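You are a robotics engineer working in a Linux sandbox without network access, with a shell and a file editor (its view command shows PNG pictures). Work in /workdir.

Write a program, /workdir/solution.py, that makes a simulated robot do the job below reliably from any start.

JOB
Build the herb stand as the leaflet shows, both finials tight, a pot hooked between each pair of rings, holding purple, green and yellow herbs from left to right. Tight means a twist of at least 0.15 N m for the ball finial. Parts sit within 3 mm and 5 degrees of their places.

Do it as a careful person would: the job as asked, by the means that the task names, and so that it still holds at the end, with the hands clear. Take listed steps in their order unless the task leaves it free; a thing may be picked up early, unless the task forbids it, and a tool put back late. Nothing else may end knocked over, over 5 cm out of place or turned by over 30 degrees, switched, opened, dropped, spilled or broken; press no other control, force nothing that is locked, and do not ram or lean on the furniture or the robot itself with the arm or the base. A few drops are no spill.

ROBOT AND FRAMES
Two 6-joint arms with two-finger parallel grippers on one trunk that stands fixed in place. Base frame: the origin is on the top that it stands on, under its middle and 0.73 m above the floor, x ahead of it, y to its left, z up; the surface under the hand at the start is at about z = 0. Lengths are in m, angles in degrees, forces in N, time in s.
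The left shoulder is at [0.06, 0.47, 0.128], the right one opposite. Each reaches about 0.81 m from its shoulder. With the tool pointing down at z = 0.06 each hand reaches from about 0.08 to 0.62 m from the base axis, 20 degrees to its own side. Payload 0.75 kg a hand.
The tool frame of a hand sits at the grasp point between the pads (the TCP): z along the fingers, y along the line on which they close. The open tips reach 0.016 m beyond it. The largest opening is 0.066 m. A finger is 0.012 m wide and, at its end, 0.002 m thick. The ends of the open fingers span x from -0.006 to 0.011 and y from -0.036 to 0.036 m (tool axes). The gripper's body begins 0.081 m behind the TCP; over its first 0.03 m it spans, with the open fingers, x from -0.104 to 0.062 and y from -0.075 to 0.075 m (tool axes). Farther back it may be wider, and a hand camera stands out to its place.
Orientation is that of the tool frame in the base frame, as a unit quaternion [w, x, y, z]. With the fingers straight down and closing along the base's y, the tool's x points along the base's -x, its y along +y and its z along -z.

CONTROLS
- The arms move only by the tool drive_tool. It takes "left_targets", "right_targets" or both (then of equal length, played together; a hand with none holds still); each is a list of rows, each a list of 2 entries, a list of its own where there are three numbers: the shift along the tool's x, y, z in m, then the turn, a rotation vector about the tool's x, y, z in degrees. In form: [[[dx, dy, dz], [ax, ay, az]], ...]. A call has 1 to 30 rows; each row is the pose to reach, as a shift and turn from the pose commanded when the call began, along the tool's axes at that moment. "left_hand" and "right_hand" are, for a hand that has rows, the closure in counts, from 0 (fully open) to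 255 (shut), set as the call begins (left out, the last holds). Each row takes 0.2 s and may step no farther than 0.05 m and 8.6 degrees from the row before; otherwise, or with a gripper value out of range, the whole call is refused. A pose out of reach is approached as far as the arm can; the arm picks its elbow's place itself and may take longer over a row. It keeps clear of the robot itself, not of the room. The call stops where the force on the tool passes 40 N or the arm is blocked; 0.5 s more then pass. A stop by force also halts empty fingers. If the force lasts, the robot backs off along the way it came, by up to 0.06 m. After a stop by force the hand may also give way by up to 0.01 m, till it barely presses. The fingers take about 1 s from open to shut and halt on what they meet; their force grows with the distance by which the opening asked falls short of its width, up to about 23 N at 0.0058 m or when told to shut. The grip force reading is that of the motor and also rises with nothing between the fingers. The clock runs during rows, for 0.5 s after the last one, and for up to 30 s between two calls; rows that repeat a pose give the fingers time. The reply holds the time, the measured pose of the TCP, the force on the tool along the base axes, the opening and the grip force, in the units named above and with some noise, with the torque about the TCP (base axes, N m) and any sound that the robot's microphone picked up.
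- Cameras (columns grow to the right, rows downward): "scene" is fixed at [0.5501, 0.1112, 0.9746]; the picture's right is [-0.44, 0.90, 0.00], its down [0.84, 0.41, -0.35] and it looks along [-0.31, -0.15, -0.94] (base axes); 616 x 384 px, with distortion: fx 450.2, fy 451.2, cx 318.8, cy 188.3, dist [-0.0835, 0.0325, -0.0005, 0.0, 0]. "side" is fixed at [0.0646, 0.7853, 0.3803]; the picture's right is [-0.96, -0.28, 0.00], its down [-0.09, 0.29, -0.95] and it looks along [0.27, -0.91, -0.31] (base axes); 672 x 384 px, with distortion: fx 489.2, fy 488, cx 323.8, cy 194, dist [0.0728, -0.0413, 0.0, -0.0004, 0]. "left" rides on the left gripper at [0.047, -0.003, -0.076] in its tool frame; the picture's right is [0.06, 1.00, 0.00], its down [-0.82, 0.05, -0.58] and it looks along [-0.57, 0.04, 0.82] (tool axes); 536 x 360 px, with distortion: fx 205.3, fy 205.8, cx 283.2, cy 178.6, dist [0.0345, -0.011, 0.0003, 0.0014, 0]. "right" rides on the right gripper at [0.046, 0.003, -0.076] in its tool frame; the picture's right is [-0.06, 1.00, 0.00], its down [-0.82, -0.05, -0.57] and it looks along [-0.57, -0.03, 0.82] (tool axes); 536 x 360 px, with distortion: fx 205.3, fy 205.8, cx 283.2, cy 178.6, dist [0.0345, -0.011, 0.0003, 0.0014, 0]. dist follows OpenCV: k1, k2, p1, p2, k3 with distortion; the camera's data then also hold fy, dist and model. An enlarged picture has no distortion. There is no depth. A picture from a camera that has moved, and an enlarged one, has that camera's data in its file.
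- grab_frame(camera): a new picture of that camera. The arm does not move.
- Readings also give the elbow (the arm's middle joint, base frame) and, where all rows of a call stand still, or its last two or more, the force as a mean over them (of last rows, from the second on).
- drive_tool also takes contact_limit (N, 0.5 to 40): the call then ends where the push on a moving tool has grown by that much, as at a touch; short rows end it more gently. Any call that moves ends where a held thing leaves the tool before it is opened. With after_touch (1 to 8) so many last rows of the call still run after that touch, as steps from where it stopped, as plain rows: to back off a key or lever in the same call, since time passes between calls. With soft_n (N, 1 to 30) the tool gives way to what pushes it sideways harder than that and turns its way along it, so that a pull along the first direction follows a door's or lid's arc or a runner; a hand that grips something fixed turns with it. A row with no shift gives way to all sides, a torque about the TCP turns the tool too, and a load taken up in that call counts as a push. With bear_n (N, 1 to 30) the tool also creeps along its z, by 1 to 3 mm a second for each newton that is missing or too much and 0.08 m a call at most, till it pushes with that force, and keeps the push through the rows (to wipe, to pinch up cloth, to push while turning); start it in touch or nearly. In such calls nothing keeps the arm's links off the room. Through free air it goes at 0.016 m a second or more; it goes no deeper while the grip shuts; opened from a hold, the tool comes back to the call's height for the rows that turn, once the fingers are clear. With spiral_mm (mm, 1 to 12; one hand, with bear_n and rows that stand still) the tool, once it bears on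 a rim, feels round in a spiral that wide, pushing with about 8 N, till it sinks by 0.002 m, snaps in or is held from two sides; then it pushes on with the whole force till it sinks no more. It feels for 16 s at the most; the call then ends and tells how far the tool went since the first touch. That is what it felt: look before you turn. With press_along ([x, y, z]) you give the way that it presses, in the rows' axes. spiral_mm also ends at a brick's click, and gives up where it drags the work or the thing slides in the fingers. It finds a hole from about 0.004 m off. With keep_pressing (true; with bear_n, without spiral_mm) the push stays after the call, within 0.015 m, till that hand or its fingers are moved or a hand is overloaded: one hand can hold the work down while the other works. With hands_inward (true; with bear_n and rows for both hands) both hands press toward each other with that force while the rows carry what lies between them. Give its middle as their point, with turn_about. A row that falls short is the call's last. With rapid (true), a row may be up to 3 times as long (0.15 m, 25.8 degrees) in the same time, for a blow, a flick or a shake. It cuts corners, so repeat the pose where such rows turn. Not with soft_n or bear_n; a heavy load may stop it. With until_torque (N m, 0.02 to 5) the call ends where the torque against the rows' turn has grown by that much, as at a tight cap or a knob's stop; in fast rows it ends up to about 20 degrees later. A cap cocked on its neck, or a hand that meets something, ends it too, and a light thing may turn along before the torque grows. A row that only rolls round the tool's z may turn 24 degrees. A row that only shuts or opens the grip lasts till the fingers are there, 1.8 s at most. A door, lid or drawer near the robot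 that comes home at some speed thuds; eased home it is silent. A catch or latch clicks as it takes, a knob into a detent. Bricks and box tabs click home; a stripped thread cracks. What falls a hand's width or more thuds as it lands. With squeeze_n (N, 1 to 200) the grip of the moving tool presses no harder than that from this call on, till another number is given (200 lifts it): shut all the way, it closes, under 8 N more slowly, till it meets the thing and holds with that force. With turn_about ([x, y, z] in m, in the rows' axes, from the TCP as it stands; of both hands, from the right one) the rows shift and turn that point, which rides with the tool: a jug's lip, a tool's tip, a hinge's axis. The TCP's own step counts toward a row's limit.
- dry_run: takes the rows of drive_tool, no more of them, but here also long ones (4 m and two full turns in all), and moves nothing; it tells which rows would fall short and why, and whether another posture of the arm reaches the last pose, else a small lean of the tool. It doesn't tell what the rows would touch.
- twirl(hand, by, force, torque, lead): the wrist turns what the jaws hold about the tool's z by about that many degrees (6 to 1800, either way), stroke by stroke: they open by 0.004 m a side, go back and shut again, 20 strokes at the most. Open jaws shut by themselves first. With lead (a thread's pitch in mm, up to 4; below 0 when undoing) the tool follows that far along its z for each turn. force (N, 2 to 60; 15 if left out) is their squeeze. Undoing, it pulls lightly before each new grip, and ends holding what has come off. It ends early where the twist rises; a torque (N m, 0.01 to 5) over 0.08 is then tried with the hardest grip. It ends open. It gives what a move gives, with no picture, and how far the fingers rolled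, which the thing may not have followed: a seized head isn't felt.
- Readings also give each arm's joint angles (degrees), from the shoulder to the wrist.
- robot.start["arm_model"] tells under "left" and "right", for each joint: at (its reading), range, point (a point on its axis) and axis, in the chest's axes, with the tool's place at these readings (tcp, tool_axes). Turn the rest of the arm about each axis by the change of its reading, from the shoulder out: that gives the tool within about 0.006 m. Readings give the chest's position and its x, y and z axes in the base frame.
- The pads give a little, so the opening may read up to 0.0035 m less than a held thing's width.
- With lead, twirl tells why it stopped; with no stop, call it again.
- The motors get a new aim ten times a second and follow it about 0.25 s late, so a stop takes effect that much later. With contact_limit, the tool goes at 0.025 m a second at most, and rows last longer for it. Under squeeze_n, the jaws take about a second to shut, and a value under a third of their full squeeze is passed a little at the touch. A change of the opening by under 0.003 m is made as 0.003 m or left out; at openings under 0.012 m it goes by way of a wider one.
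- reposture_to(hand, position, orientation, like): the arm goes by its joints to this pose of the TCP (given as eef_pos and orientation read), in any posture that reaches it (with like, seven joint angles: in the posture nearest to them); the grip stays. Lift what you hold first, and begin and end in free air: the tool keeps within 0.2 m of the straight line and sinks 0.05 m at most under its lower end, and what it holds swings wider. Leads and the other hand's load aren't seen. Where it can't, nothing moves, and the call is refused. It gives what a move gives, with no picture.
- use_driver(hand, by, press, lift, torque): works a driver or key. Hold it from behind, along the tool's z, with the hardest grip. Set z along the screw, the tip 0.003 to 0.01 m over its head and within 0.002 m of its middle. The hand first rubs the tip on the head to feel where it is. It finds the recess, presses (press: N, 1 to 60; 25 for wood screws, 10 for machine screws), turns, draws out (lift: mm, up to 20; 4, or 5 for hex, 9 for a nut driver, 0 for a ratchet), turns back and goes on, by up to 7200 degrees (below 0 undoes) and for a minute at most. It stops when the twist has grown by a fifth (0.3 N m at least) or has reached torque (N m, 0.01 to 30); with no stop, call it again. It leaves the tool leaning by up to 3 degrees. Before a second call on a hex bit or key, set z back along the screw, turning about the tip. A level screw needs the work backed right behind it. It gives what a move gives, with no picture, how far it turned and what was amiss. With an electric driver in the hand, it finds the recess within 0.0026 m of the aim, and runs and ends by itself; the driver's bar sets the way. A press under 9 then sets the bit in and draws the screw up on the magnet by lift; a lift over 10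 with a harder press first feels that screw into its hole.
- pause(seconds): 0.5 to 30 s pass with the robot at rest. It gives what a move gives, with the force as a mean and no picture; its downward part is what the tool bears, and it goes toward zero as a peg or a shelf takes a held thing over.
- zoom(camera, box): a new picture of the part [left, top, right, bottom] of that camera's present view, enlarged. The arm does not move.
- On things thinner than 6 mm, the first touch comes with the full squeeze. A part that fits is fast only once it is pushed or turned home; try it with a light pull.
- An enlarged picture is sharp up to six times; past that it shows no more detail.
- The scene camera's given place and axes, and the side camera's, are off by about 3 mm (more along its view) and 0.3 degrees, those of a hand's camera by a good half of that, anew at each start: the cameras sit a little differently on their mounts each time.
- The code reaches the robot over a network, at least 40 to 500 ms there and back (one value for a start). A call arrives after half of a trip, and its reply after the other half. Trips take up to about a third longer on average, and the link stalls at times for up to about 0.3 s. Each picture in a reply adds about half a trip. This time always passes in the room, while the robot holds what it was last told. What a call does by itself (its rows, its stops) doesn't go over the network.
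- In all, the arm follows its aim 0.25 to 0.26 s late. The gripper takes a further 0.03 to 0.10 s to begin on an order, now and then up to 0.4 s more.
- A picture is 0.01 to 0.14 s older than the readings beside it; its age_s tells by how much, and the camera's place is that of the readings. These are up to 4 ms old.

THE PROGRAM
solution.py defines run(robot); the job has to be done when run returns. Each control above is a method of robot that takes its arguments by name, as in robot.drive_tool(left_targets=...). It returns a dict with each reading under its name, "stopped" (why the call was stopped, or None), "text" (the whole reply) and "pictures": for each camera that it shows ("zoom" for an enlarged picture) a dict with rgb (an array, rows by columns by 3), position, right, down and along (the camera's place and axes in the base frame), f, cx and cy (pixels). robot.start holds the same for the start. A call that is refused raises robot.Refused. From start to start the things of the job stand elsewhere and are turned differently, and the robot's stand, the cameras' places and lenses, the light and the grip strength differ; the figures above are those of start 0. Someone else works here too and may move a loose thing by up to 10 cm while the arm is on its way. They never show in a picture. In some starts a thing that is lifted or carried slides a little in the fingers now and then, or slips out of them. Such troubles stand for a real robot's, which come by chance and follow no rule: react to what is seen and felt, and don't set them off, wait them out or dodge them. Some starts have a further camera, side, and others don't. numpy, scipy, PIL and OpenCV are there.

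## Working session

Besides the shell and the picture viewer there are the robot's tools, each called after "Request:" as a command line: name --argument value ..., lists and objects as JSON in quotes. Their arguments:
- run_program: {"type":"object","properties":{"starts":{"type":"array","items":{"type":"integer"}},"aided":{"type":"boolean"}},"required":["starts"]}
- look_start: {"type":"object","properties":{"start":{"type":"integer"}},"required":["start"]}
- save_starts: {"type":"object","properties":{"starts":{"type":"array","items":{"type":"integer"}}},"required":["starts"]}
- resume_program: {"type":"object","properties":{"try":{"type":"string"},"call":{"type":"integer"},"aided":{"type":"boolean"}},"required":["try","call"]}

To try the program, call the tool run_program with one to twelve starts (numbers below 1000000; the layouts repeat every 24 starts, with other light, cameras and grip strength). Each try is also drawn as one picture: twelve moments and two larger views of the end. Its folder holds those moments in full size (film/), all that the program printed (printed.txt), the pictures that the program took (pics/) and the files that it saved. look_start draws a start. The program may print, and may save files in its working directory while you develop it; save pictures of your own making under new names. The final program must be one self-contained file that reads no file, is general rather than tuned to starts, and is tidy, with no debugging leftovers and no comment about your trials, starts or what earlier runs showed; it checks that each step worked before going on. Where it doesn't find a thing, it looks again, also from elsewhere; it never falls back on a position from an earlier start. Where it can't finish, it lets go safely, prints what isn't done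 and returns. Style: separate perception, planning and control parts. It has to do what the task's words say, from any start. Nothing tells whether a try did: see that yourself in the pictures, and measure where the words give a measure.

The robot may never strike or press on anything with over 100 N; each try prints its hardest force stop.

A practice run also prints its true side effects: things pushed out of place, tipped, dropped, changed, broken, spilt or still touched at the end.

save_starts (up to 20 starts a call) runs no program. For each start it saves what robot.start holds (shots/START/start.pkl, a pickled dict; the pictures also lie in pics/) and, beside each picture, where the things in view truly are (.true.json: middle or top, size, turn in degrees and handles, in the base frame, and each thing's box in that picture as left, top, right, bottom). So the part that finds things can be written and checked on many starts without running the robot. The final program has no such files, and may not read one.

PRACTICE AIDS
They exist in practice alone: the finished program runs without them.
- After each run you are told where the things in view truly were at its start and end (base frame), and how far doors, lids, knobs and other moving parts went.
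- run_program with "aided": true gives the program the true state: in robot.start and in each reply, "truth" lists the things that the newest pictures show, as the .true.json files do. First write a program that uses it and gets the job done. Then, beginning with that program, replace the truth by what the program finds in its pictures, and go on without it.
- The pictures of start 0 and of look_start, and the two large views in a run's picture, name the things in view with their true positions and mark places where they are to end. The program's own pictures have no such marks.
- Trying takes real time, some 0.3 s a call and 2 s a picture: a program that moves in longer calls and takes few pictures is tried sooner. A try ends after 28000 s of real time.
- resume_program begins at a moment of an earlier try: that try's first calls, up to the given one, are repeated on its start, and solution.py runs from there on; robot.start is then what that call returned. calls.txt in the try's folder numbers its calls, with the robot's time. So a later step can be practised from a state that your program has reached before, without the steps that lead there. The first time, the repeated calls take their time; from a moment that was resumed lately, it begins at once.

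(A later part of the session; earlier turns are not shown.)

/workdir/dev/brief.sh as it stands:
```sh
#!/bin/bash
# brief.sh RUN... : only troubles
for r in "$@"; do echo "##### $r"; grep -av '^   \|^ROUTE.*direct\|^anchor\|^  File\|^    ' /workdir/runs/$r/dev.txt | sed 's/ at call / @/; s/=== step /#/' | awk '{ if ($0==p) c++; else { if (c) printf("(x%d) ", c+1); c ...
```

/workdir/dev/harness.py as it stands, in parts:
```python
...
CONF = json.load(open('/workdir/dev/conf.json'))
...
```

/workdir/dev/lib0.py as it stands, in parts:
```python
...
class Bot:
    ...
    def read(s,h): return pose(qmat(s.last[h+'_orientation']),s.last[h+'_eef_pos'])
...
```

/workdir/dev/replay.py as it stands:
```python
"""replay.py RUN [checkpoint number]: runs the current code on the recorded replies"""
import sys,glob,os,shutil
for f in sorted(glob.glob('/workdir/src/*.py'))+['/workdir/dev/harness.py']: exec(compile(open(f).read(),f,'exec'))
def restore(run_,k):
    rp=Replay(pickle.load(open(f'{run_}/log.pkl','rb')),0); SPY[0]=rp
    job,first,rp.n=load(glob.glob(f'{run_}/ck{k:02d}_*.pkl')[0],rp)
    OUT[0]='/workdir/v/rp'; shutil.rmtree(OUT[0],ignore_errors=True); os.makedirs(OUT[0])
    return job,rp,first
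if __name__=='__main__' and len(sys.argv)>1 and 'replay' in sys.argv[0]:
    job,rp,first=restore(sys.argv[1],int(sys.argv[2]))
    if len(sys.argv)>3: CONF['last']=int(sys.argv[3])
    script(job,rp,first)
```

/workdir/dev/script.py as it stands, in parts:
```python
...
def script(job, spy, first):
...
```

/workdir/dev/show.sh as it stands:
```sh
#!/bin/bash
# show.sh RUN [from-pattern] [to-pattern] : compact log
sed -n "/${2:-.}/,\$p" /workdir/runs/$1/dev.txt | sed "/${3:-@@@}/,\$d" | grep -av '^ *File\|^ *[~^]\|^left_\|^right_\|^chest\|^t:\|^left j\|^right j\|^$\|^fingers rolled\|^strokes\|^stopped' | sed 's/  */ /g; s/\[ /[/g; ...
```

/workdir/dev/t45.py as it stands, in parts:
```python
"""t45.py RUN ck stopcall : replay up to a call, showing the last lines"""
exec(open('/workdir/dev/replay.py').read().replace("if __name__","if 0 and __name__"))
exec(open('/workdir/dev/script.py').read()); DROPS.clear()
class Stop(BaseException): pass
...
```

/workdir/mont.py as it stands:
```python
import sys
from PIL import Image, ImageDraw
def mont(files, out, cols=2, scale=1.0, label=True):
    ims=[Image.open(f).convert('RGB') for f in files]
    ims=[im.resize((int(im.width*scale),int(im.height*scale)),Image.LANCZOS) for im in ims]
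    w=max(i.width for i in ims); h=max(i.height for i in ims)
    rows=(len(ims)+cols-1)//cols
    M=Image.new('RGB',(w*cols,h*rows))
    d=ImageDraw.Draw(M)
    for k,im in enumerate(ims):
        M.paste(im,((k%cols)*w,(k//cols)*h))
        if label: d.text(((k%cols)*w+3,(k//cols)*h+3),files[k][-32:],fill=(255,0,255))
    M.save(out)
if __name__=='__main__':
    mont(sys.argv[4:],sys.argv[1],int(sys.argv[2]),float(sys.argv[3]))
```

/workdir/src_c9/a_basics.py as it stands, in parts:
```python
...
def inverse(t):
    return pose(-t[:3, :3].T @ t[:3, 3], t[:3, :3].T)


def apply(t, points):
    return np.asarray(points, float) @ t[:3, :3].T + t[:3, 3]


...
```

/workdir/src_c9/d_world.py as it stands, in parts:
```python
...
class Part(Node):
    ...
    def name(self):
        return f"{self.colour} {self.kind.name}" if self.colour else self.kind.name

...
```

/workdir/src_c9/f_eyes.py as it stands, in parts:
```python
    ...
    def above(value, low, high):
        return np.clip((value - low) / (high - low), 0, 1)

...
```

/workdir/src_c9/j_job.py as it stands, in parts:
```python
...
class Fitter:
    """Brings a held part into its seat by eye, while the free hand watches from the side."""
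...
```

```bash
cd /workdir && W=130 dev/brief.sh 030_start73 030_start75 030_start76 030_start78 030_start80 030_start81 030_start58
```

```text
##### 030_start73
#1 @32 | #2 @95 | #3 @170 | #4 @227 | 
square rail: the square rail has left the right hand
SEARCH [259] {'square rail': 1}
#5 @354 | 
round rail: the round rail has left the right hand
SEARCH [387] {'round rail': 1}
ROUTE round rail at [ 64. -34.  12.] tilt 90 spare 1.0: None
ROUTE round rail at [ 64. -34.  12.] tilt 90 spare 0.5: ('right', 126, 7.3, 'OVER [198. -33. 220.] tilt 45')
round rail: the left arm has no clear way
ROUTE round rail held [ 362. -452.  276.] tilt 84 spare 1.0: ('right', 126, 5.8, 'OVER [198. -33. 160.] tilt 45')
#6 @502 | #7 @610 | #8 @715 | #9 @763 | #10 @811 | 
pot: the pot is not where it was
SEARCH [825] {'pot': 1}
#11 @887 | #12 @930 | #13 @969 | 
UNDONE ()
calls 1006 t 1473.9 real 2805 {'drive_tool': 1761, 'grab_frame': 247, 'zoom': 410}
   [248] drive_tool: stopped in row 5 (right hand): the held thing left the tool; the commanded pose is now the measured one
   [377] drive_tool: stopped in row 6 (right hand): the held thing left the tool; the commanded pose is now the measured one
##### 030_start75
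#1 @36 | #2 @97 | #3 @182 | #4 @283 | #5 @358 | 
IN HAND round rail True d1.9/3.2 E(-3.2 1.2 -0.1 t3/2)
#6 @476 | #7 @590 | 
ROUTE finial at [ 305. -269.   21.] tilt 87 spare 1.0: ('right', 12, 7.8, 'via [210. -13.  21.] tilt 87')
ROUTE finial at [198. -27.  21.] tilt 87 spare 1.0: ('right', 3, 4.9, 'via [197. -26.   8.] tilt 0')
#8 @763 | #9 @815 | 
IN HAND pot True d2.2/1.4 E(-3.0 0.5 1.2 t1/1)
#10 @875 | #11 @920 | #12 @969 | #13 @1007 | 
UNDONE ()
calls 1044 t 1454.8 real 2765 {'drive_tool': 1722, 'grab_frame': 235, 'zoom': 400}
##### 030_start76
#1 @35 | #2 @96 | #3 @169 | #4 @283 | #5 @362 | #6 @422 | #7 @530 | 
ROUTE finial at [ 309. -228.   22.] tilt 87 spare 1.0: None
ROUTE finial at [ 309. -228.   22.] tilt 87 spare 0.5: ('right', 10, 9.2, 'via [213.  10.  21.] tilt 87')
ROUTE finial at [201.  -2.  22.] tilt 87 spare 1.0: ('left', 3, 4.4, 'via [200.  -3.   8.] tilt 0')
#8 @709 | #9 @768 | #10 @816 | #11 @889 | #12 @933 | #13 @976 | 
UNDONE ()
calls 1017 t 1337.7 real 2633 {'drive_tool': 1677, 'grab_frame': 237, 'zoom': 364}
   [553] drive_tool: stops so far: 1, the hardest at 41 N | stopped in row 5 (right hand): the force on the tool passed its limit 
##### 030_start78
#1 @34 | #2 @104 | #3 @161 | #4 @296 | 
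IN HAND square rail False d0.0/0.0 E(0.4 11.8 0.2 t1/3)
IN HAND square rail True d5.3/2.4 E(-0.2 6.3 0.8 t3/3)
#5 @436 | #6 @499 | #7 @597 | #8 @717 | #9 @766 | 
IN HAND pot True d0.9/1.6 E(-1.0 -0.0 1.2 t1/2)
#10 @824 | 
pot: the left arm can't bring the pot there as it is held
ROUTE pot held [345. 422. 287.] tilt 16 spare 1.0: ('left', 31, 2.8, 'via [ 140. -135.    8.] tilt 0')
#11 @915 | 
ROUTE purple herb at [ 505. -346.   23.] tilt 86 spare 1.0: ('right', 0, 6.1, 'via [187.  28.  27.] tilt 86')
#12 @984 | #13 @1022 | 
ROUTE yellow herb at [ 230. -492.   22.] tilt 87 spare 1.0: ('right', 0, 9.3, 'via [187.  28.  27.] tilt 86')
UNDONE ()
calls 1091 t 1530.4 real 2953 {'drive_tool': 1889, 'grab_frame': 261, 'zoom': 369}
##### 030_start80
#1 @40 | #2 @91 | #3 @144 | #4 @350 | #5 @466 | #6 @571 | #7 @682 | #8 @813 | #9 @940 | #10 @991 | #11 @1042 | #12 @1083 | #13 @1120 | 
ROUTE yellow herb at [ 467. -426.   23.] tilt 86 spare 1.0: ('right', 12, 6.0, 'via [146. -47.  19.] tilt 86')
UNDONE ()
calls 1186 t 1606.6 real 3055 {'drive_tool': 1862, 'grab_frame': 267, 'zoom': 473}
##### 030_start81
#1 @34 | #2 @86 | #3 @146 | #4 @218 | #5 @331 | #6 @409 | #7 @507 | 
SEARCH [516] {'pot': 1}
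ROUTE finial at [ 255. -212.   21.] tilt 87 spare 1.0: ('right', 0, 9.4, 'via [ 356. -424.   13.] tilt 87')
ROUTE finial at [ 376. -424.   13.] tilt 87 spare 1.0: ('right', 3, 5.0, 'via [142.  25.   8.] tilt 0')
#8 @673 | #9 @731 | #10 @791 | #11 @841 | #12 @889 | #13 @930 | 
UNDONE ()
calls 967 t 1486.4 real 2757 {'drive_tool': 1713, 'grab_frame': 259, 'zoom': 410}
##### 030_start58
#1 @38 | 
INJECT DROP [60] post at [377. 230. 162.]
IN HAND post True d51.1/0.7 E(-0.8 -0.0 0.7 t1/0)
post: the post lies otherwise in the left hand than planned
#2 @112 | #3 @178 | 
INJECT DROP [205] name plate at [421.  20.  49.]
name plate: the name plate has left the left hand
SEARCH [220] {'name plate': 1}
#4 @286 | #5 @413 | 
INJECT DROP [436] round rail at [153.  18.  50.]
round rail: the round rail has left the left hand
SEARCH [449] {'round rail': 1}
ROUTE round rail at [165.  18.  23.] tilt 79 spare 1.0: ('right', 110, 6.8, 'OVER [248.  18. 220.] tilt 45')
#6 @546 | #7 @662 | #8 @766 | #9 @818 | #10 @870 | #11 @914 | #12 @962 | #13 @1000 | 
UNDONE ()
calls 1037 t 1582.5 real 2925 {'drive_tool': 1782, 'grab_frame': 250, 'zoom': 459}
```

```bash
cd /workdir && W=130 dev/brief.sh 030_start48 030_start50 030_start55 | cut -c1-200 | head -120
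```

```text
##### 030_start48
#1 @32 | 
INJECT DROP [52] post at [385. 249. 128.]
post: the post has left the left hand
SEARCH [67] {'post': 1}
#2 @255 | 
SEARCH [267] {'post': 1}
post: no post is to be found
SEARCH [389] {'post': 1}
post: no post is to be found
SEARCH [512] {'post': 1}
Traceback (most recent call last):
AssertionError: time cap
calls 579 t 2346.8 real 4804 {'drive_tool': 451, 'grab_frame': 125, 'zoom': 1573}
##### 030_start50
#1 @35 | #2 @94 | #3 @149 | 
INJECT DROP [175] name plate at [402. -33.  89.]
name plate: the name plate has left the right hand
SEARCH [190] {'name plate': 1}
ROUTE name plate at [ 722. -185.   18.] tilt 180 spare 1.0: None
ROUTE name plate at [ 722. -185.   18.] tilt 180 spare 0.5: None
CONFIRM name plate
name plate: the name plate is not where it seemed to be
SEARCH [209] {'name plate': 1}
ROUTE name plate at [723. -90.  18.] tilt 180 spare 1.0: None
ROUTE name plate at [723. -90.  18.] tilt 180 spare 0.5: None
CONFIRM name plate
ROUTE name plate at [723. -90.  18.] tilt 180 spare 0.5: None
MAKE ROOM for name plate
ROUTE name plate at [723. -90.  18.] tilt 180 spare 0.0: None
name plate: no grasp brings a name plate to its place
ROUTE name plate at [723. -90.  18.] tilt 180 spare 1.0: None
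ROUTE name plate at [723. -90.  18.] tilt 180 spare 0.5: None
CONFIRM name plate
ROUTE name plate at [723. -90.  18.] tilt 180 spare 0.5: None
MAKE ROOM for name plate
ROUTE name plate at [723. -90.  18.] tilt 180 spare 0.0: None
name plate: no grasp brings a name plate to its place
ROUTE name plate at [723. -90.  18.] tilt 180 spare 1.0: None
ROUTE name plate at [723. -90.  18.] tilt 180 spare 0.5: None
CONFIRM name plate
ROUTE name plate at [723. -90.  18.] tilt 180 spare 0.5: None
MAKE ROOM for name plate
ROUTE name plate at [723. -90.  18.] tilt 180 spare 0.0: None
name plate: no grasp brings a name plate to its place
ROUTE name plate at [723. -90.  18.] tilt 180 spare 1.0: None
ROUTE name plate at [723. -90.  18.] tilt 180 spare 0.5: None
CONFIRM name plate
ROUTE name plate at [723. -90.  18.] tilt 180 spare 0.5: None
MAKE ROOM for name plate
ROUTE name plate at [723. -90.  18.] tilt 180 spare 0.0: None
name plate: no grasp brings a name plate to its place
ROUTE name plate at [723. -90.  18.] tilt 180 spare 1.0: None
ROUTE name plate at [723. -90.  18.] tilt 180 spare 0.5: None
CONFIRM name plate
ROUTE name plate at [723. -90.  18.] tilt 180 spare 0.5: None
MAKE ROOM for name plate
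ROUTE name plate at [723. -90.  18.] tilt 180 spare 0.0: None
name plate: no grasp brings a name plate to its place
ROUTE name plate at [723. -90.  18.] tilt 180 spare 1.0: None
ROUTE name plate at [723. -90.  18.] tilt 180 spare 0.5: None
CONFIRM name plate
ROUTE name plate at [723. -90.  18.] tilt 180 spare 0.5: None
MAKE ROOM for name plate
ROUTE name plate at [723. -90.  18.] tilt 180 spare 0.0: None
name plate: no grasp brings a name plate to its place
ROUTE name plate at [723. -90.  18.] tilt 180 spare 1.0: None
ROUTE name plate at [723. -90.  18.] tilt 180 spare 0.5: None
CONFIRM name plate
ROUTE name plate at [723. -90.  18.] tilt 180 spare 0.5: None
MAKE ROOM for name plate
ROUTE name plate at [723. -90.  18.] tilt 180 spare 0.0: None
name plate: no grasp brings a name plate to its place
ROUTE name plate at [723. -90.  18.] tilt 180 spare 1.0: None
ROUTE name plate at [723. -90.  18.] tilt 180 spare 0.5: None
CONFIRM name plate
ROUTE name plate at [723. -90.  18.] tilt 180 spare 0.5: None
MAKE ROOM for name plate
ROUTE name plate at [723. -90.  18.] tilt 180 spare 0.0: None
name plate: no grasp brings a name plate to its place
ROUTE name plate at [723. -90.  18.] tilt 180 spare 1.0: None
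ROUTE name plate at [723. -90.  18.] tilt 180 spare 0.5: None
CONFIRM name plate
ROUTE name plate at [723. -90.  18.] tilt 180 spare 0.5: None
MAKE ROOM for name plate
ROUTE name plate at [723. -90.  18.] tilt 180 spare 0.0: None
name plate: no grasp brings a name plate to its place
ROUTE name plate at [723. -90.  18.] tilt 180 spare 1.0: None
ROUTE name plate at [723. -90.  18.] tilt 180 spare 0.5: None
CONFIRM name plate
ROUTE name plate at [723. -90.  18.] tilt 180 spare 0.5: None
MAKE ROOM for name plate
ROUTE name plate at [723. -90.  18.] tilt 180 spare 0.0: None
name plate: no grasp brings a name plate to its place
ROUTE name plate at [723. -90.  18.] tilt 180 spare 1.0: None
ROUTE name plate at [723. -90.  18.] tilt 180 spare 0.5: None
CONFIRM name plate
ROUTE name plate at [723. -90.  18.] tilt 180 spare 0.5: None
MAKE ROOM for name plate
ROUTE name plate at [723. -90.  18.] tilt 180 spare 0.0: None
name plate: no grasp brings a name plate to its place
ROUTE name plate at [723. -90.  18.] tilt 180 spare 1.0: None
ROUTE name plate at [723. -90.  18.] tilt 180 spare 0.5: None
CONFIRM name plate
ROUTE name plate at [723. -90.  18.] tilt 180 spare 0.5: None
MAKE ROOM for name plate
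ROUTE name plate at [723. -90.  18.] tilt 180 spare 0.0: None
name plate: no grasp brings a name plate to its place
ROUTE name plate at [723. -90.  18.] tilt 180 spare 1.0: None
ROUTE name plate at [723. -90.  18.] tilt 180 spare 0.5: None
CONFIRM name plate
ROUTE name plate at [723. -90.  18.] tilt 180 spare 0.5: None
MAKE ROOM for name plate
ROUTE name plate at [723. -90.  18.] tilt 180 spare 0.0: None
name plate: no grasp brings a name plate to its place
ROUTE name plate at [723. -90.  18.] tilt 180 spare 1.0: None
ROUTE name plate at [723. -90.  18.] tilt 180 spare 0.5: None
CONFIRM name plate
ROUTE name plate at [723. -90.  18.] tilt 180 spare 0.5: None
MAKE ROOM for name plate
```

```bash
cd /workdir && for r in 55 53 59; do W=110 dev/brief.sh 030_start$r | cut -c1-200 | awk '!seen[$0]++' | head -42; done
```

```text
##### 030_start55
#1 @29 | #2 @81 | #3 @154 | #4 @217 | #5 @290 | #6 @380 | 
INJECT DROP [399] finial at [310. 243.  56.]
finial: the finial has left the left hand
SEARCH [411] {'finial': 1}
#7 @505 | #8 @631 | #9 @708 | 
INJECT DROP [729] pot at [313.  31. 274.]
pot: the pot has left the left hand
pot: the left arm can't reach that far
pot: the pot is not where it was
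SEARCH [748] {'pot': 1}
ROUTE pot at [192.  43.  30.] tilt 83 spare 1.0: None
#10 @788 | 
ROUTE pot at [192.  43.  30.] tilt 83 spare 0.5: None
CONFIRM pot
pot: the pot is not where it seemed to be
SEARCH [802] {'pot': 1}
ROUTE pot at [195.  44.  30.] tilt 82 spare 1.0: ('left', 51, 8.7, 'via [200. -76.   8.] tilt 0')
ROUTE pot at [195.  45.  34.] tilt 85 spare 1.0: None
ROUTE pot at [195.  45.  34.] tilt 85 spare 0.5: None
ROUTE pot at [195.  45.  34.] tilt 84 spare 0.5: None
MAKE ROOM for pot
ROUTE pot at [195.  45.  34.] tilt 84 spare 0.0: None
pot: no grasp brings a pot to its place
ROUTE pot at [195.  45.  34.] tilt 84 spare 1.0: None
ROUTE pot at [195.  46.  34.] tilt 84 spare 0.5: None
ROUTE pot at [195.  46.  34.] tilt 84 spare 0.0: None
ROUTE pot at [195.  46.  34.] tilt 84 spare 1.0: None
STOPPED the pot could not be fitted
UNDONE ('right pot', 'purple herb', 'green herb', 'yellow herb')
calls 963 t 1556.5 real 2878 {'drive_tool': 1581, 'grab_frame': 232, 'zoom': 557}
##### 030_start53
#1 @38 | #2 @87 | 
INJECT DROP [110] post at [ 359. -152.  164.]
post: the post has left the right hand
SEARCH [125] {'post': 1}
ROUTE post at [ 338. -242.   19.] tilt 91 spare 1.0: None
ROUTE post at [ 338. -242.   19.] tilt 91 spare 0.5: None
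CONFIRM post
ROUTE post at [ 339. -242.   20.] tilt 90 spare 0.5: None
MAKE ROOM for post
ROUTE post at [ 339. -242.   20.] tilt 90 spare 1.0: ('right', 20, 16.3, 'via [ 283. -427.    7.] tilt 86')
#3 @258 | #4 @318 | #5 @410 | 
INJECT DROP [443] round rail at [234.  13. 232.]
round rail: the round rail has left the left hand
SEARCH [456] {'round rail': 1}
ROUTE round rail at [240.  12.  19.] tilt 2 spare 1.0: None
ROUTE round rail at [240.  11.  17.] tilt 1 spare 1.0: None
round rail: the round rail is not where it was
SEARCH [501] {'round rail': 1}
ROUTE round rail at [240. 100.  19.] tilt 16 spare 1.0: None
ROUTE round rail at [239. 100.  18.] tilt 46 spare 1.0: None
ROUTE round rail at [239. 100.  18.] tilt 46 spare 0.5: ('left', 162, 10.5, 'OVER [202.  23. 220.] tilt 25')
ROUTE round rail at [240.  99.  17.] tilt 103 spare 1.0: None
ROUTE round rail at [240.  99.  17.] tilt 103 spare 0.5: None
CONFIRM round rail
round rail: the round rail is not where it seemed to be
SEARCH [550] {'round rail': 1}
ROUTE round rail at [241. -76.  16.] tilt 10 spare 1.0: None
ROUTE round rail at [241. -76.  16.] tilt 10 spare 0.5: None
SEARCH [568] {'round rail': 1}
ROUTE round rail at [240.  11.  16.] tilt 0 spare 1.0: None
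SEARCH [607] {'round rail': 1}
ROUTE round rail at [239. 103.  21.] tilt 57 spare 1.0: None
ROUTE round rail at [239. 103.  21.] tilt 57 spare 0.5: None
SEARCH [648] {'round rail': 1}
ROUTE round rail at [240. -71.  21.] tilt 43 spare 1.0: None
SEARCH [692] {'round rail': 1}
ROUTE round rail at [240. -73.  20.] tilt 85 spare 1.0: ('left', 153, 15.0, 'OVER [202.  23. 160.] tilt 25')
SEARCH [736] {'round rail': 1}
SEARCH [812] {'round rail': 1}
Traceback (most recent call last):
AssertionError: time cap
##### 030_start59
#1 @34 | #2 @94 | #3 @167 | 
name plate: the left arm can't reach that far
name plate: the name plate does not sit right
name plate: the name plate would not go in
#4 @898 | 
INJECT DROP [925] square rail at [284.  19. 222.]
square rail: the square rail has left the left hand
square rail: the left arm can't reach that far
square rail: the square rail is not where it was
SEARCH [954] {'square rail': 1}
ROUTE square rail at [310.  10.  39.] tilt 92 spare 1.0: ('left', 40, 7.2, 'OVER [198.  20. 220.] tilt 45')
square rail: the left arm was stopped: stopped in row 22 (left hand): the force on the tool passed its limit a
ROUTE square rail at [310.  10.  39.] tilt 92 spare 1.0: ('right', 32, 8.4, 'OVER [198.  20. 160.] tilt 45')
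SEARCH [994] {'square rail': 1}
SEARCH [1023] {'square rail': 1}
ROUTE square rail at [303.  16.  36.] tilt 88 spare 1.0: ('left', 42, 9.5, 'OVER [198.  20. 220.] tilt 45')
SEARCH [1051] {'square rail': 1}
SEARCH [1081] {'square rail': 1}
ROUTE square rail at [301.   7.  39.] tilt 92 spare 1.0: ('right', 32, 10.9, 'OVER [198.  20. 160.] tilt 45')
square rail: the right arm was stopped: stopped in row 22 (right hand): the force on the tool passed its limit
ROUTE square rail at [301.   7.  39.] tilt 92 spare 1.0: ('left', 33, 11.2, 'OVER [198.  20. 160.] tilt 45')
SEARCH [1122] {'square rail': 1}
ROUTE square rail at [305.  84.  36.] tilt 92 spare 1.0: ('left', 48, 10.3, 'OVER [198.  20. 220.] tilt 45')
SEARCH [1153] {'square rail': 1}
square rail: no square rail is to be found
SEARCH [1256] {'square rail': 1}
ROUTE square rail at [301.   7.  39.] tilt 92 spare 1.0: ('left', 21, 13.1, 'OVER [198.  20. 160.] tilt 45')
SEARCH [1284] {'square rail': 1}
SEARCH [1313] {'square rail': 1}
ROUTE square rail at [301.  24.  39.] tilt 88 spare 1.0: ('right', 33, 11.3, 'OVER [198.  20. 220.] tilt 45')
SEARCH [1341] {'square rail': 1}
Traceback (most recent call last):
AssertionError: time cap
calls 1356 t 2329.3 real 4808 {'drive_tool': 1481, 'grab_frame': 332, 'zoom': 1135}
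   [968] drive_tool: stops so far: 1, the hardest at 51 N | stopped in row 22 (left hand): the force on the tool passed its limit 
   [1096] drive_tool: stops so far: 2, the hardest at 52 N | stopped in row 22 (right hand): the force on the tool passed its limi
```

```bash
cd /workdir && W=150 dev/show.sh 030_start59 "step 3 " "step 4 " | head -120
```

```text
=== step 3 name plate at call 167 t 242.4
 [169] foot [-0.3 -0.3 0. ] r[-0. -0. 0.1] scene says [0.2 0.1 0. ] r[-0. -0. -0.] 0.90
 [171] presence sqrail 0.7259887005649718
 [177] presence purple herb 0.7114093959731543
ROUTE name plate at [373. 20. 26.] tilt 0 spare 1.0: ('left', 3, 0.7, 'direct')
 [182] l d1.4/0.33 m 0.93 | name plate 0.99/127 d0.2/0.5 E(-0.1 -0.0 0.1 t0/0)
 [185] l d0.9/0.17 m 0.96 | name plate 1.00/52 d0.1/0.1 E(-0.1 0.1 0.1 t0/0)
 settle 2.3/5.0 -> 0.40/0.8 in 6
 gripped 5.0 19.8
 [194] l d0.7/0.28 m 0.89 | name plate 1.00/79 d0.6/0.6 E(-1.0 0.8 -0.2 t0/1)
 watcher True [-180. -173. 128.]
 [200] l d0.9/0.20 r d1.7/0.32 m 0.78 | name plate 1.00/237 d3.4/1.4 E(0.7 0.3 0.2 t1/0)
 settle 1.4/0.4 -> 0.57/1.7 in 8
 [213] l d0.5/0.26 r d0.5/0.09 m 0.84 | name plate 1.00/149 d0.4/0.2 E(0.3 -0.1 -0.5 t1/1)
 settle 1.0/1.8 -> 0.15/1.9 in 3
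 [220] l d0.1/0.09 r d0.4/0.10 m 0.84 | name plate 0.98/148 d0.2/0.1 E(0.1 0.1 -0.8 t1/1)
 sink 6.4 went 2.7 F [0.3, -1.3, 4.2]
 sink 3.0 went 1.1 F [0.2, 0.2, 6.4]
 sink 3.0 went 1.9 F [1.9, 1.9, 7.3]
 [227] l d0.2/0.15 r d0.5/0.13 m 0.83 | name plate 0.97/149 d0.6/4.3 E(0.0 -0.3 0.2 t5/5)
 sink 2.0 went 0.3 F [3.2, -7.7, 4.0]
 [233] l d0.1/0.07 r d0.6/0.14 m 0.82 | name plate 0.95/142 d0.8/3.7 E(0.5 -0.1 -0.5 t8/8)
 gate False [-12.46 -0.18]
 [238] l d0.4/0.11 r d0.5/0.18 m 0.77 | name plate 0.96/217 d0.8/1.2 E(0.2 0.8 -0.6 t8/8)
 settle 0.9/2.8 -> 0.19/1.2 in 7
 [250] l d0.7/0.07 r d0.3/0.16 m 0.90 | name plate 0.94/142 d0.2/0.2 E(0.3 0.3 -1.1 t0/1)
 settle 0.8/1.2 -> 0.49/0.8 in 8
 [262] l d0.2/0.07 r d0.4/0.13 m 0.87 | name plate 0.95/134 d0.1/0.3 E(1.0 0.2 -0.5 t1/1)
 sink 7.9 went 5.6 F [-0.2, -0.8, 5.1]
 sink 3.0 went 2.5 F [0.8, -0.4, 5.8]
 [268] l d0.4/0.15 r d0.4/0.13 m 0.88 | name plate 0.94/132 d0.8/5.2 E(0.5 0.6 -0.4 t5/5)
 sink 2.0 went 0.3 F [1.8, -6.3, 4.8]
 [274] l d0.5/0.12 r d0.5/0.13 m 0.87 | name plate 0.93/129 d0.5/2.6 E(0.4 -0.1 -0.4 t8/8)
 gate False [-11.91 -0.61]
 [279] l d0.3/0.18 r d0.4/0.11 m 0.85 | name plate 0.93/195 d0.4/0.7 E(0.7 1.0 -1.4 t7/7)
 settle 0.8/3.3 -> 0.20/1.9 in 6
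 [290] l d0.2/0.19 r d0.3/0.05 m 0.92 | name plate 0.91/140 d0.7/0.3 E(0.6 0.5 -0.8 t0/1)
 settle 0.7/1.9 -> 0.47/1.8 in 7
 [301] l d0.3/0.18 r d0.4/0.08 m 0.91 | name plate 0.96/150 d0.3/0.3 E(1.0 -0.4 -0.6 t0/1)
 sink 9.7 went 6.8 F [1.1, -3.9, 2.2]
 sink 3.0 went 0.3 F [0.5, 0.8, 4.9]
 sink 3.0 went 0.1 F [0.9, -0.2, 7.3]
 [308] l d0.5/0.08 r d0.3/0.07 m 0.90 | name plate 0.96/127 d0.2/0.5 E(0.2 0.1 -0.8 t0/1)
 gate False [-2.1 -1.59]
 [313] l d0.4/0.18 r d0.3/0.10 m 0.91 | name plate 0.96/154 d0.1/1.0 E(0.4 -0.1 -0.6 t1/1)
 settle 0.7/3.1 -> 0.14/2.0 in 3
 [320] l d0.3/0.14 r d0.3/0.09 m 0.90 | name plate 0.96/151 d0.1/0.1 E(-0.1 -0.6 -1.2 t0/0)
 sink 10.0 went 7.8 F [0.6, -0.9, 5.4]
 sink 3.0 went 3.2 F [0.6, -1.1, 6.1]
 [326] l d0.4/0.07 r d0.4/0.06 m 0.91 | name plate 0.95/130 d0.9/5.1 E(0.4 0.2 -0.8 t5/6)
 sink 2.0 went 0.1 F [2.1, -9.3, 4.8]
 [332] l d0.4/0.16 r d0.3/0.08 m 0.90 | name plate 0.94/125 d0.4/2.3 E(0.3 -0.4 -0.8 t8/8)
 gate False [-12.72 -0.49]
 [337] l d0.4/0.16 r d0.4/0.13 m 0.88 | name plate 0.97/182 d0.2/0.8 E(0.2 0.2 -0.2 t8/8)
 settle 0.9/5.4 -> 0.45/1.0 in 8
 [350] l d1.0/0.14 r d0.3/0.10 m 0.91 | name plate 0.76/150 d0.5/0.7 E(0.5 0.9 4.6 t0/4)
 settle 0.5/0.7 -> 0.15/0.5 in 7
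 [361] l d0.2/0.08 r d0.2/0.10 m 0.92 | name plate 0.82/139 d1.0/2.5 E(0.6 0.4 3.6 t3/3)
 settle 1.0/3.5 -> 0.52/1.6 in 8
 [373] l d0.3/0.14 r d0.3/0.10 m 0.91 | name plate 0.74/135 d1.0/0.4 E(0.2 0.5 2.3 t0/1)
 settle 0.4/3.0 -> 0.69/1.9 in 11
 sink 9.9 went 8.9 F [1.0, -2.8, 0.9]
 [389] l d0.7/0.19 r d0.3/0.10 m 0.91 | name plate 0.94/120 d2.3/2.2 E(0.0 0.1 -0.8 t2/2)
 gate True [-4.13 -7.41]
 sink 6.0 went 2.5 F [0.0, -0.1, 2.7]
 sink 4.7 went 4.3 F [1.3, -2.2, 9.2]
name plate: the left arm can't reach that far
 [395] foot [0. -0.3 0. ] r[-0. -0. 0.] scene says [0.2 -0.1 0. ] r[-0. -0. -0.] 0.87
 [397] presence sqrail 0.7146892655367232
 [403] presence purple herb 0.7114093959731543
ROUTE name plate at [219. 20. 45.] tilt 2 spare 1.0: ('right', 3, 0.8, 'direct')
 [408] r d1.1/0.39 m 0.72 | name plate 1.00/26 d1.1/0.2 E(0.5 0.3 -0.7 t2/0)
 [411] r d0.8/0.10 m 0.77 | name plate 1.00/16 d0.4/0.6 E(0.5 -0.1 -0.7 t2/0)
 settle 1.7/9.0 -> 0.58/0.5 in 4
 gripped 5.0 20.1
 [418] r d0.5/0.19 m 0.60 | name plate 1.00/19 d1.0/1.0 E(0.8 -0.5 -0.5 t2/2)
 watcher True [-219. 122. 129.]
 [424] r d0.9/0.12 l d1.3/0.25 m 0.74 | name plate 0.95/330 d0.4/0.8 E(1.3 -0.6 0.2 t0/1)
 settle 1.1/2.6 -> 0.39/1.5 in 7
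 [436] r d0.8/0.14 l d0.4/0.13 m 0.80 | name plate 0.99/195 d0.3/0.1 E(1.1 -1.0 -0.1 t0/0)
 settle 0.6/1.1 -> 0.55/2.1 in 7
 [447] r d0.6/0.20 l d0.3/0.14 m 0.81 | name plate 0.99/184 d0.3/0.1 E(0.3 -0.1 -0.2 t0/0)
 settle 0.6/2.3 -> 0.17/0.4 in 1
 [452] r d0.5/0.08 l d0.4/0.15 m 0.81 | name plate 0.98/191 d0.2/0.0 E(0.9 -1.0 -0.2 t0/0)
 settle 0.6/0.5 -> 0.14/1.2 in 5
 sink 7.2 went 2.5 F [0.6, 1.2, 1.4]
 sink 3.0 went 1.5 F [0.8, 0.5, 9.2]
 sink 3.0 went 1.6 F [-0.2, -0.2, 6.6]
 [464] r d0.6/0.21 l d0.3/0.13 m 0.82 | name plate 0.92/135 d0.0/2.1 E(0.2 -0.1 -0.4 t2/2)
 sink 2.0 went 0.9 F [2.4, 7.4, 5.4]
 [470] r d0.5/0.15 l d0.4/0.13 m 0.81 | name plate 0.80/147 d1.3/2.7 E(0.2 -1.0 -1.6 t5/7)
 gate True [-12.16 -4.83]
 sink 4.5 went 0.1 F [2.0, 4.8, 9.6]
 [477] r d0.8/0.12 l d0.2/0.03 m 0.84 | name plate 0.67/147 d3.9/5.6 E(0.7 -1.0 -1.6 t6/7)
 SEATED False [-2.23 0.09 3.44 -4.98 2.41 -0.14]
 [481] r d0.4/0.06 l d0.2/0.03 m 0.84 | name plate 0.96/141 d5.1/7.5 E(-0.0 -0.8 -0.1 t8/7)
 SEATED False [-0.78 -0.92 5.02 -7.48 -0.14 0.3 ]
 [485] r d0.4/0.09 l d0.2/0.03 m 0.84 | name plate 0.97/141 d4.4/7.5 E(-0.1 -0.7 -0.2 t8/7)
 SEATED False [-0.72 -0.97 4.99 -7.48 -0.22 0.34]
name plate: the name plate does not sit right
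 [488] foot [0.1 -0.3 0. ] r[-0. 0. 0.1] scene says [0.2 0. 0. ] r[-0. 0. 0.] 0.87
 [490] presence sqrail 0.7033898305084746
 [496] presence purple herb 0.7248322147651006
ROUTE name plate at [219. 18. 51.] tilt 8 spare 1.0: ('right', 3, 2.3, 'direct')
 [501] r d1.6/0.20 m 0.72 | name plate 0.96/24 d0.4/0.4 E(0.1 -1.1 -0.2 t8/7)
 [504] missed name plate: 1.00/10
 [504] r d1.3/0.12 m 0.77 | name plate UNSEEN E(0.1 -1.1 -0.2 t8/7)
 settle 2.1/6.0 -> 0.64/0.1 in 1
 gripped 5.0 20.0
 [508] r d1.6/0.19 m 0.84 | name plate 1.00/21 d0.3/0.6 E(1.3 -1.0 -0.5 t8/7)
 watcher True [184. 46. 101.]
 [515] r d1.4/0.16 l d1.3/0.28 m 0.67 | name plate 0.98/168 d0.8/0.5 E(0.9 0.1 -0.1 t0/0)
 settle 2.4/3.7 -> 0.85/1.0 in 12
 [532] r d1.1/0.12 l d1.0/0.15 m 0.79 | name plate 0.93/136 d0.6/0.0 E(0.6 0.4 -0.0 t1/1)
 settle 2.0/0.4 -> 0.28/2.3 in 8
 [544] r d1.2/0.06 l d0.3/0.12 m 0.78 | name plate 0.94/144 d0.1/0.0 E(1.1 0.1 -0.2 t0/1)
 settle 1.4/2.0 -> 0.37/1.9 in 8
 [556] r d1.0/0.11 l d0.4/0.15 m 0.80 | name plate 0.91/127 d0.0/0.0 E(0.7 0.1 -0.8 t0/1)
 settle 1.0/1.9 -> 0.35/1.6 in 3
 sink 6.4 went 2.9 F [1.7, 3.2, 6.8]
```

```bash
cd /workdir && ls runs/030_start59/ov | grep -a "^22[07]\|^233\|^268" | tr '\n' ' '; rm -f v/m.png; python3 mont.py v/m.png 2 1.3 runs/030_start59/ov/220_look2.jpg runs/030_start59/ov/220_look3.jpg runs/030_start59/ov/227_look2.jpg runs/030_start59/ov/227_look3.jpg; for r in runs/02[5-9]_start* runs/030_start*; do [ -f $r/dev.txt ] && echo -n "${r:5}: $(sed -n '/step 3 /,/step 4 /p' $r/dev.txt | grep -a ' gate' | sed 's/ *gate //; s/  */ /g; s/True/T/; s/False/F/' | tr '\n' ' ' | cut -c1-150)" && echo; done | grep -a "\["
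```

```text
220_look0.jpg 220_look1.jpg 220_look2.jpg 220_look3.jpg 227_look0.jpg 227_look1.jpg 227_look2.jpg 227_look3.jpg 233_look0.jpg 233_look1.jpg 233_look2.jpg 233_look3.jpg 268_look0.jpg 268_look1.jpg 268_look2.jpg 268_look3.jpg 025_start0: F [-1.42 -0.66] F [-5.86 -0.22] T [-11.94 -3.71] 
025_start10: F [-12.17 0.5 ] T [-8.43 -6.09] 
025_start2: T [-6.03 -5.59] 
025_start3: T [-10.23 -2.26] 
025_start9: F [-12.38 -0.86] F [-12.55 -1.19] T [-4.14 -3.17] 
027_start24: T [-6.06 -4.34] 
027_start25: F [-12.16 -0.6 ] T [-7.23 -6.37] 
027_start27: F [-0.95 0.01] T [-6.34 -5.3 ] 
027_start28: F [-1.47 0.02] F [-0.62 -0.07] F [-5.04 0.06] T [-5.31 -4.74] 
027_start29: T [-8.74 -3.01] 
027_start30: F [-1.21 0.07] F [-11.19 -1.08] F [-12.22 -0.85] F [-11.31 -0.14] T [-8.41 -3.98] 
027_start31: F [-1.24 0.16] F [-11.16 -1.53] F [-7.24 -0.09] T [-8.54 -7.7 ] 
027_start32: F [-0.45 -0.05] F [-8.35 -0.2 ] T [-8.4 -8.17] 
027_start33: F [-11.43 -0.5 ] F [-1.58 -0.22] T [-6.72 -5.43] 
027_start34: T [-12.35 -8.14] 
027_start35: F [-12.54 -0.18] F [-12.79 -0.63] T [-11.22 -6.11] 
029_start25: T [-10.05 -3.33] 
029_start27: T [-7.17 -6.79] 
029_start30: F [-11.94 -0.11] F [-10.05 -1.16] F [-12.25 0.15] T [-4.74 -2.81] 
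029_start32: F [-11.1 0.19] T [-6.94 -6.31] 
029_start33: F [-8.45 -1.55] F [-9.89 -0.58] T [-3.77 -3.42] 
029_start48: F [-1.1 0.43] T [-9.21 -3.48] 
029_start52: T [-6.26 -4.31] 
029_start53: T [-8.07 -2.58] 
029_start55: T [-8.12 -3.58] 
029_start59: T [-4.11 -4.15] 
030_start53: T [-6.92 -6.76] 
030_start55: T [-5.38 -5.17] 
030_start58: T [-9.46 -7.24] 
030_start59: F [-12.46 -0.18] F [-11.91 -0.61] F [-2.1 -1.59] F [-12.72 -0.49] T [-4.13 -7.41] T [-12.16 -4.83] F [-0.65 -0.41] F [-0.59 -0.27] F [-0.52 -0.5 ] F [
030_start73: T [-4.86 -4.48] 
030_start75: T [-11.1 -2.24] 
030_start76: F [-12.75 -1.41] T [-9.77 -2.76] 
030_start78: F [2.88 1.26] F [1.82 1.54] T [-7.5 -6.9] 
030_start80: F [-5.76 -0.98] F [-6.2 -1.05] F [-7.41 -1.08] T [-5.45 -2.2 ] 
030_start81: T [-12.6 -8.53] 
```

View /workdir/v/m.png

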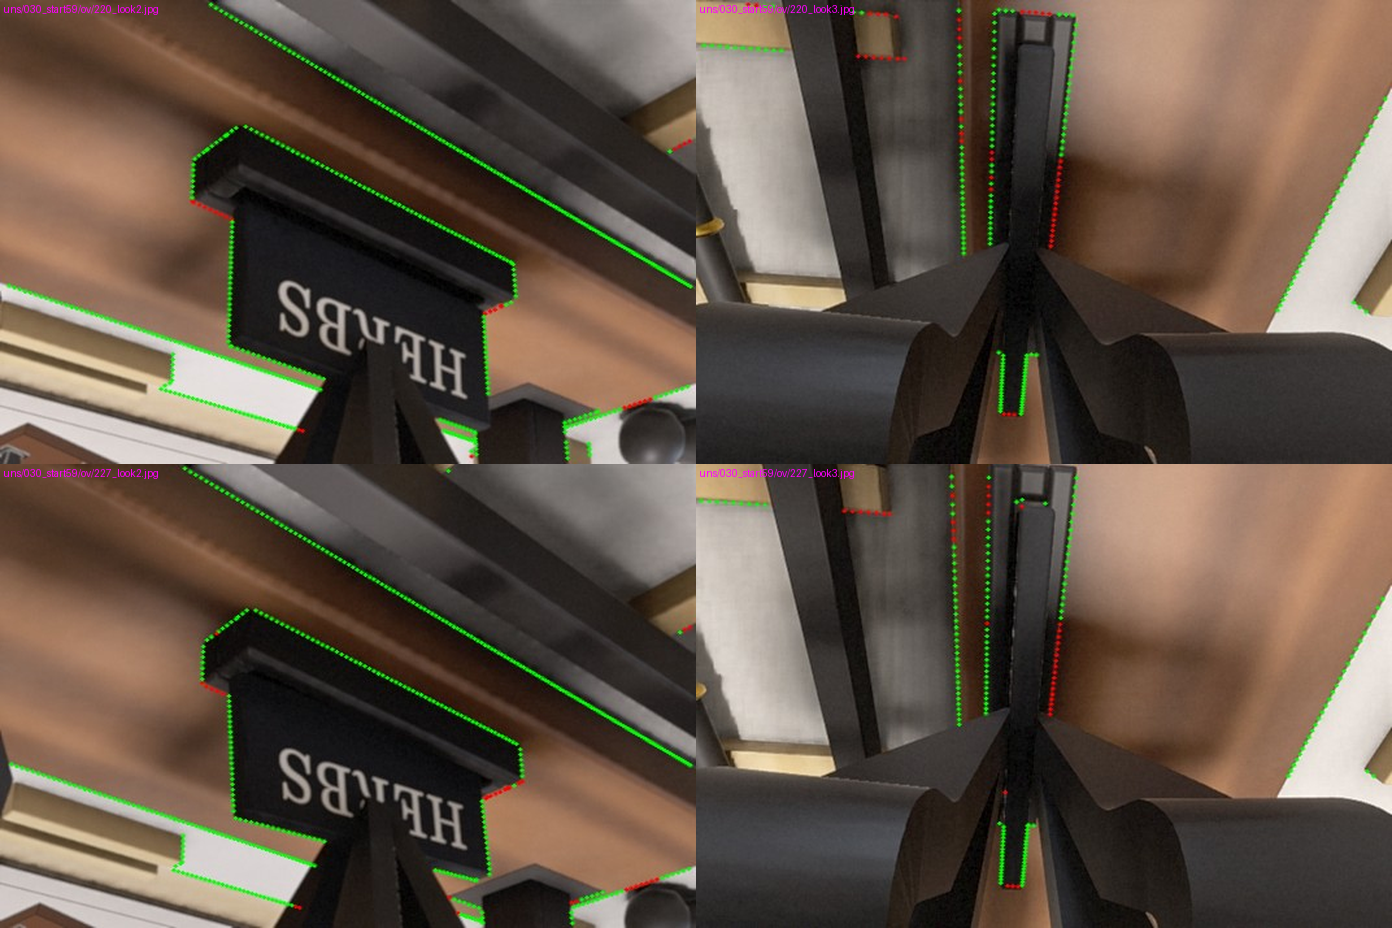

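```bash
cd /workdir && cat > dev/t47.py <<'E'
"""plate ends relative to the seat (in the part's seat frame) at each look"""
exec(open('/workdir/dev/replay.py').read().replace("if __name__","if 0 and __name__"))
exec(open('/workdir/dev/script.py').read()); DROPS.clear(); save_fit=lambda *a:None
class Stop(BaseException): pass
so=sys.stdout; ROWS=[]
def ends(part,seat): return (apply(inverse(seat.above(0))@part.world,part.kind.keys)-part.kind.keys)*1000
def f(e): return ' '.join('(%4.1f %4.1f %5.1f)'%(k[0],k[1],k[2]-12) for k in e)
_pg=Fitter.pass_gate
def pg(s,arm,part,seat,gate):
    ROWS.append('%s pre %s'%(arm.name[0],f(ends(part,seat)))); s._seat=seat; s._in=1
    r=_pg(s,arm,part,seat,gate); s._in=0; print(ROWS.pop(),r,file=so); 
    if r: raise Stop
    return r
Fitter.pass_gate=pg
_las=Fitter.look_at_seat
def las(s,arm,seat,scale):
    if getattr(s,'_in',0): ROWS[-1]+=' |k %s'%' '.join('%4.1f'%v for v in ends(arm.limb.held,seat).mean(0)[:2])
    _las(s,arm,seat,scale)
    if getattr(s,'_in',0): ROWS[-1]+=' -> %s'%f(ends(arm.limb.held,seat))
Fitter.look_at_seat=las
for run in sys.argv[1:]:
    job,rp,first=restore('runs/'+run,3); sys.stdout=io.StringIO(); print(run,file=so); CONF['last']=3
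    try: script(job,rp,first)
    except Stop: pass
    except Exception as e: print('end',repr(e)[:80],file=so)
    sys.stdout=so
E
(OMP_NUM_THREADS=1 python3 dev/t47.py 030_start{59,73,75,76,78,53} > /tmp/a.txt 2>&1 &); OMP_NUM_THREADS=1 python3 dev/t47.py 030_start{80,81,55} 029_start{30,32,33} > /tmp/b.txt 2>&1; sleep 20; cat /tmp/a.txt /tmp/b.txt
```

```text
030_start59
l pre (-0.0  0.1   2.4) (-0.2  0.1   2.0) |k  1.0 -1.7 -> ( 0.9 -3.8  -7.2) ( 0.7 -3.5  -0.3) |k  0.2 -1.7 -> ( 0.0 -4.1 -12.5) ( 0.3 -3.2  -0.2) False
l pre ( 0.1 -0.3   3.9) (-0.1 -0.3   3.1) |k  0.5  0.2 -> ( 0.6 -2.7  -8.0) ( 0.3 -2.4  -0.8) |k  0.7 -1.5 -> ( 0.3 -3.5 -11.9) ( 0.3 -2.8  -0.6) False
l pre ( 0.1  0.3   5.7) (-0.1  0.3   5.2) |k  0.5  0.1 -> ( 0.5 -0.5  -2.1) (-0.1 -0.5  -1.6) False
l pre ( 0.0 -1.0   5.6) ( 0.1 -1.0   6.0) |k  0.9 -0.4 -> ( 0.6 -3.1  -8.8) ( 0.4 -2.7  -0.7) |k  0.5 -1.9 -> ( 0.5 -3.7 -12.7) ( 0.4 -2.9  -0.5) False
l pre ( 1.2  0.1   5.9) ( 1.1  0.1   5.8) |k  1.6 -0.6 -> ( 1.0  0.0  -4.1) ( 1.0  0.1  -7.4) True
030_start73
r pre (-0.3 -0.1   2.7) (-0.2 -0.1   2.0) |k -0.1 -0.6 -> (-0.7 -0.7  -4.9) (-0.4 -0.7  -4.5) True
030_start75
r pre ( 0.1  0.1   3.6) ( 0.0  0.1   3.7) |k -1.5 -0.9 -> (-0.8 -1.0  -4.7) (-0.6 -1.0  -0.8) |k -0.4  0.7 -> (-0.1 -0.4 -11.1) ( 0.2  0.1  -2.2) True
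030_start76
r pre ( 0.2 -0.1   4.9) ( 0.2 -0.1   5.2) |k -1.3 -1.2 -> (-1.5 -1.4  -4.3) (-1.2 -1.3  -1.1) |k -1.2  0.6 -> (-1.3 -1.7 -12.8) (-1.2 -0.9  -1.4) False
r pre ( 0.1 -0.1   2.2) (-0.3 -0.1   1.8) |k -1.3 -0.4 -> (-1.4 -1.0  -5.7) (-1.3 -0.9  -1.6) |k -1.5 -0.1 -> (-1.5 -0.7  -9.8) (-1.6 -0.5  -2.8) True
030_start78
r pre ( 0.4 -0.2   5.4) (-0.2 -0.2   5.4) |k -0.3 -2.2 -> (-0.7 -2.2   2.9) (-0.8 -2.2   1.3) False
r pre (-0.1 -0.4   2.5) (-0.3 -0.4   2.6) |k -1.3 -2.5 -> (-1.1 -2.6   1.8) (-1.5 -2.6   1.5) False
r pre ( 0.1 -1.0   2.8) (-0.0 -1.0   3.2) |k  1.0 -2.3 -> ( 0.8 -1.9  -7.5) ( 0.5 -1.9  -6.9) True
030_start53
r pre (-0.0  0.4   1.7) (-0.1  0.4   1.6) |k -0.9 -1.1 -> (-0.5 -0.0  -6.9) (-0.4 -0.0  -6.8) True
030_start80
r pre (-0.1 -0.1   2.8) ( 0.2 -0.1   2.5) |k -1.3 -3.4 -> (-1.4 -2.9  -2.2) (-1.1 -2.9  -1.1) |k -1.6 -2.1 -> (-1.4 -3.2  -5.8) (-1.2 -3.1  -1.0) False
r pre ( 0.1 -0.6   3.4) ( 0.1 -0.6   3.3) |k -1.6 -3.2 -> (-1.5 -3.4  -2.6) (-1.4 -3.4  -1.2) |k -1.7 -2.7 -> (-1.4 -3.6  -6.2) (-1.4 -3.4  -1.0) False
r pre ( 0.2 -0.6   4.0) ( 0.5 -0.6   3.8) |k -1.4 -2.8 -> (-1.2 -2.9  -2.3) (-0.9 -2.9  -1.3) |k -1.4 -2.0 -> (-1.5 -3.6  -7.4) (-1.0 -3.4  -1.1) False
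r pre (-0.1  0.4   4.9) ( 0.3  0.4   4.8) |k -1.9  0.3 -> (-1.8 -0.2  -5.4) (-1.2 -0.1  -2.2) True
030_start81
l pre ( 0.0 -0.4   2.4) (-0.2 -0.4   2.3) |k  0.5 -0.2 -> ( 0.9 -0.9  -5.3) ( 0.6 -0.8  -1.4) |k -0.2  0.2 -> ( 0.4  0.1 -12.6) (-0.0  0.2  -8.5) True
030_start55
l pre ( 0.1  0.5   2.1) ( 0.1  0.5   1.8) |k -0.1 -0.6 -> ( 0.5 -0.4  -5.4) ( 0.3 -0.4  -5.2) True
029_start30
end AssertionError('replay diverged at 186: grab_frame vs drive_tool')
029_start32
l pre ( 0.1  0.4   1.8) (-0.0  0.4   2.2) |k  0.3 -2.9 -> ( 0.8 -3.4  -3.9) ( 0.7 -3.3   0.0) |k  0.0 -1.8 -> ( 1.0 -3.8 -11.1) ( 0.2 -3.0   0.2) False
l pre (-0.1 -0.5   3.4) ( 0.1 -0.5   3.5) |k  0.5 -1.0 -> ( 1.0 -0.6  -6.9) ( 1.1 -0.6  -6.3) True
029_start33
l pre (-0.2 -0.1   4.8) (-0.1 -0.1   5.2) |k  0.6 -0.9 -> ( 0.9 -1.0  -4.9) ( 0.8 -0.9  -1.1) |k  0.7 -0.5 -> ( 0.9 -0.7  -8.4) ( 0.9 -0.4  -1.5) False
l pre ( 0.5 -0.0   4.5) ( 0.5 -0.0   4.8) |k  1.2 -2.8 -> ( 1.2 -3.2  -4.3) ( 1.2 -3.1  -0.8) |k  1.0 -2.3 -> ( 1.1 -3.9  -9.9) ( 0.9 -3.3  -0.6) False
l pre (-0.1  0.2   1.7) (-0.1  0.2   1.8) |k -0.1  0.4 -> (-0.0  0.9  -3.8) (-0.1  0.9  -3.4) True
```

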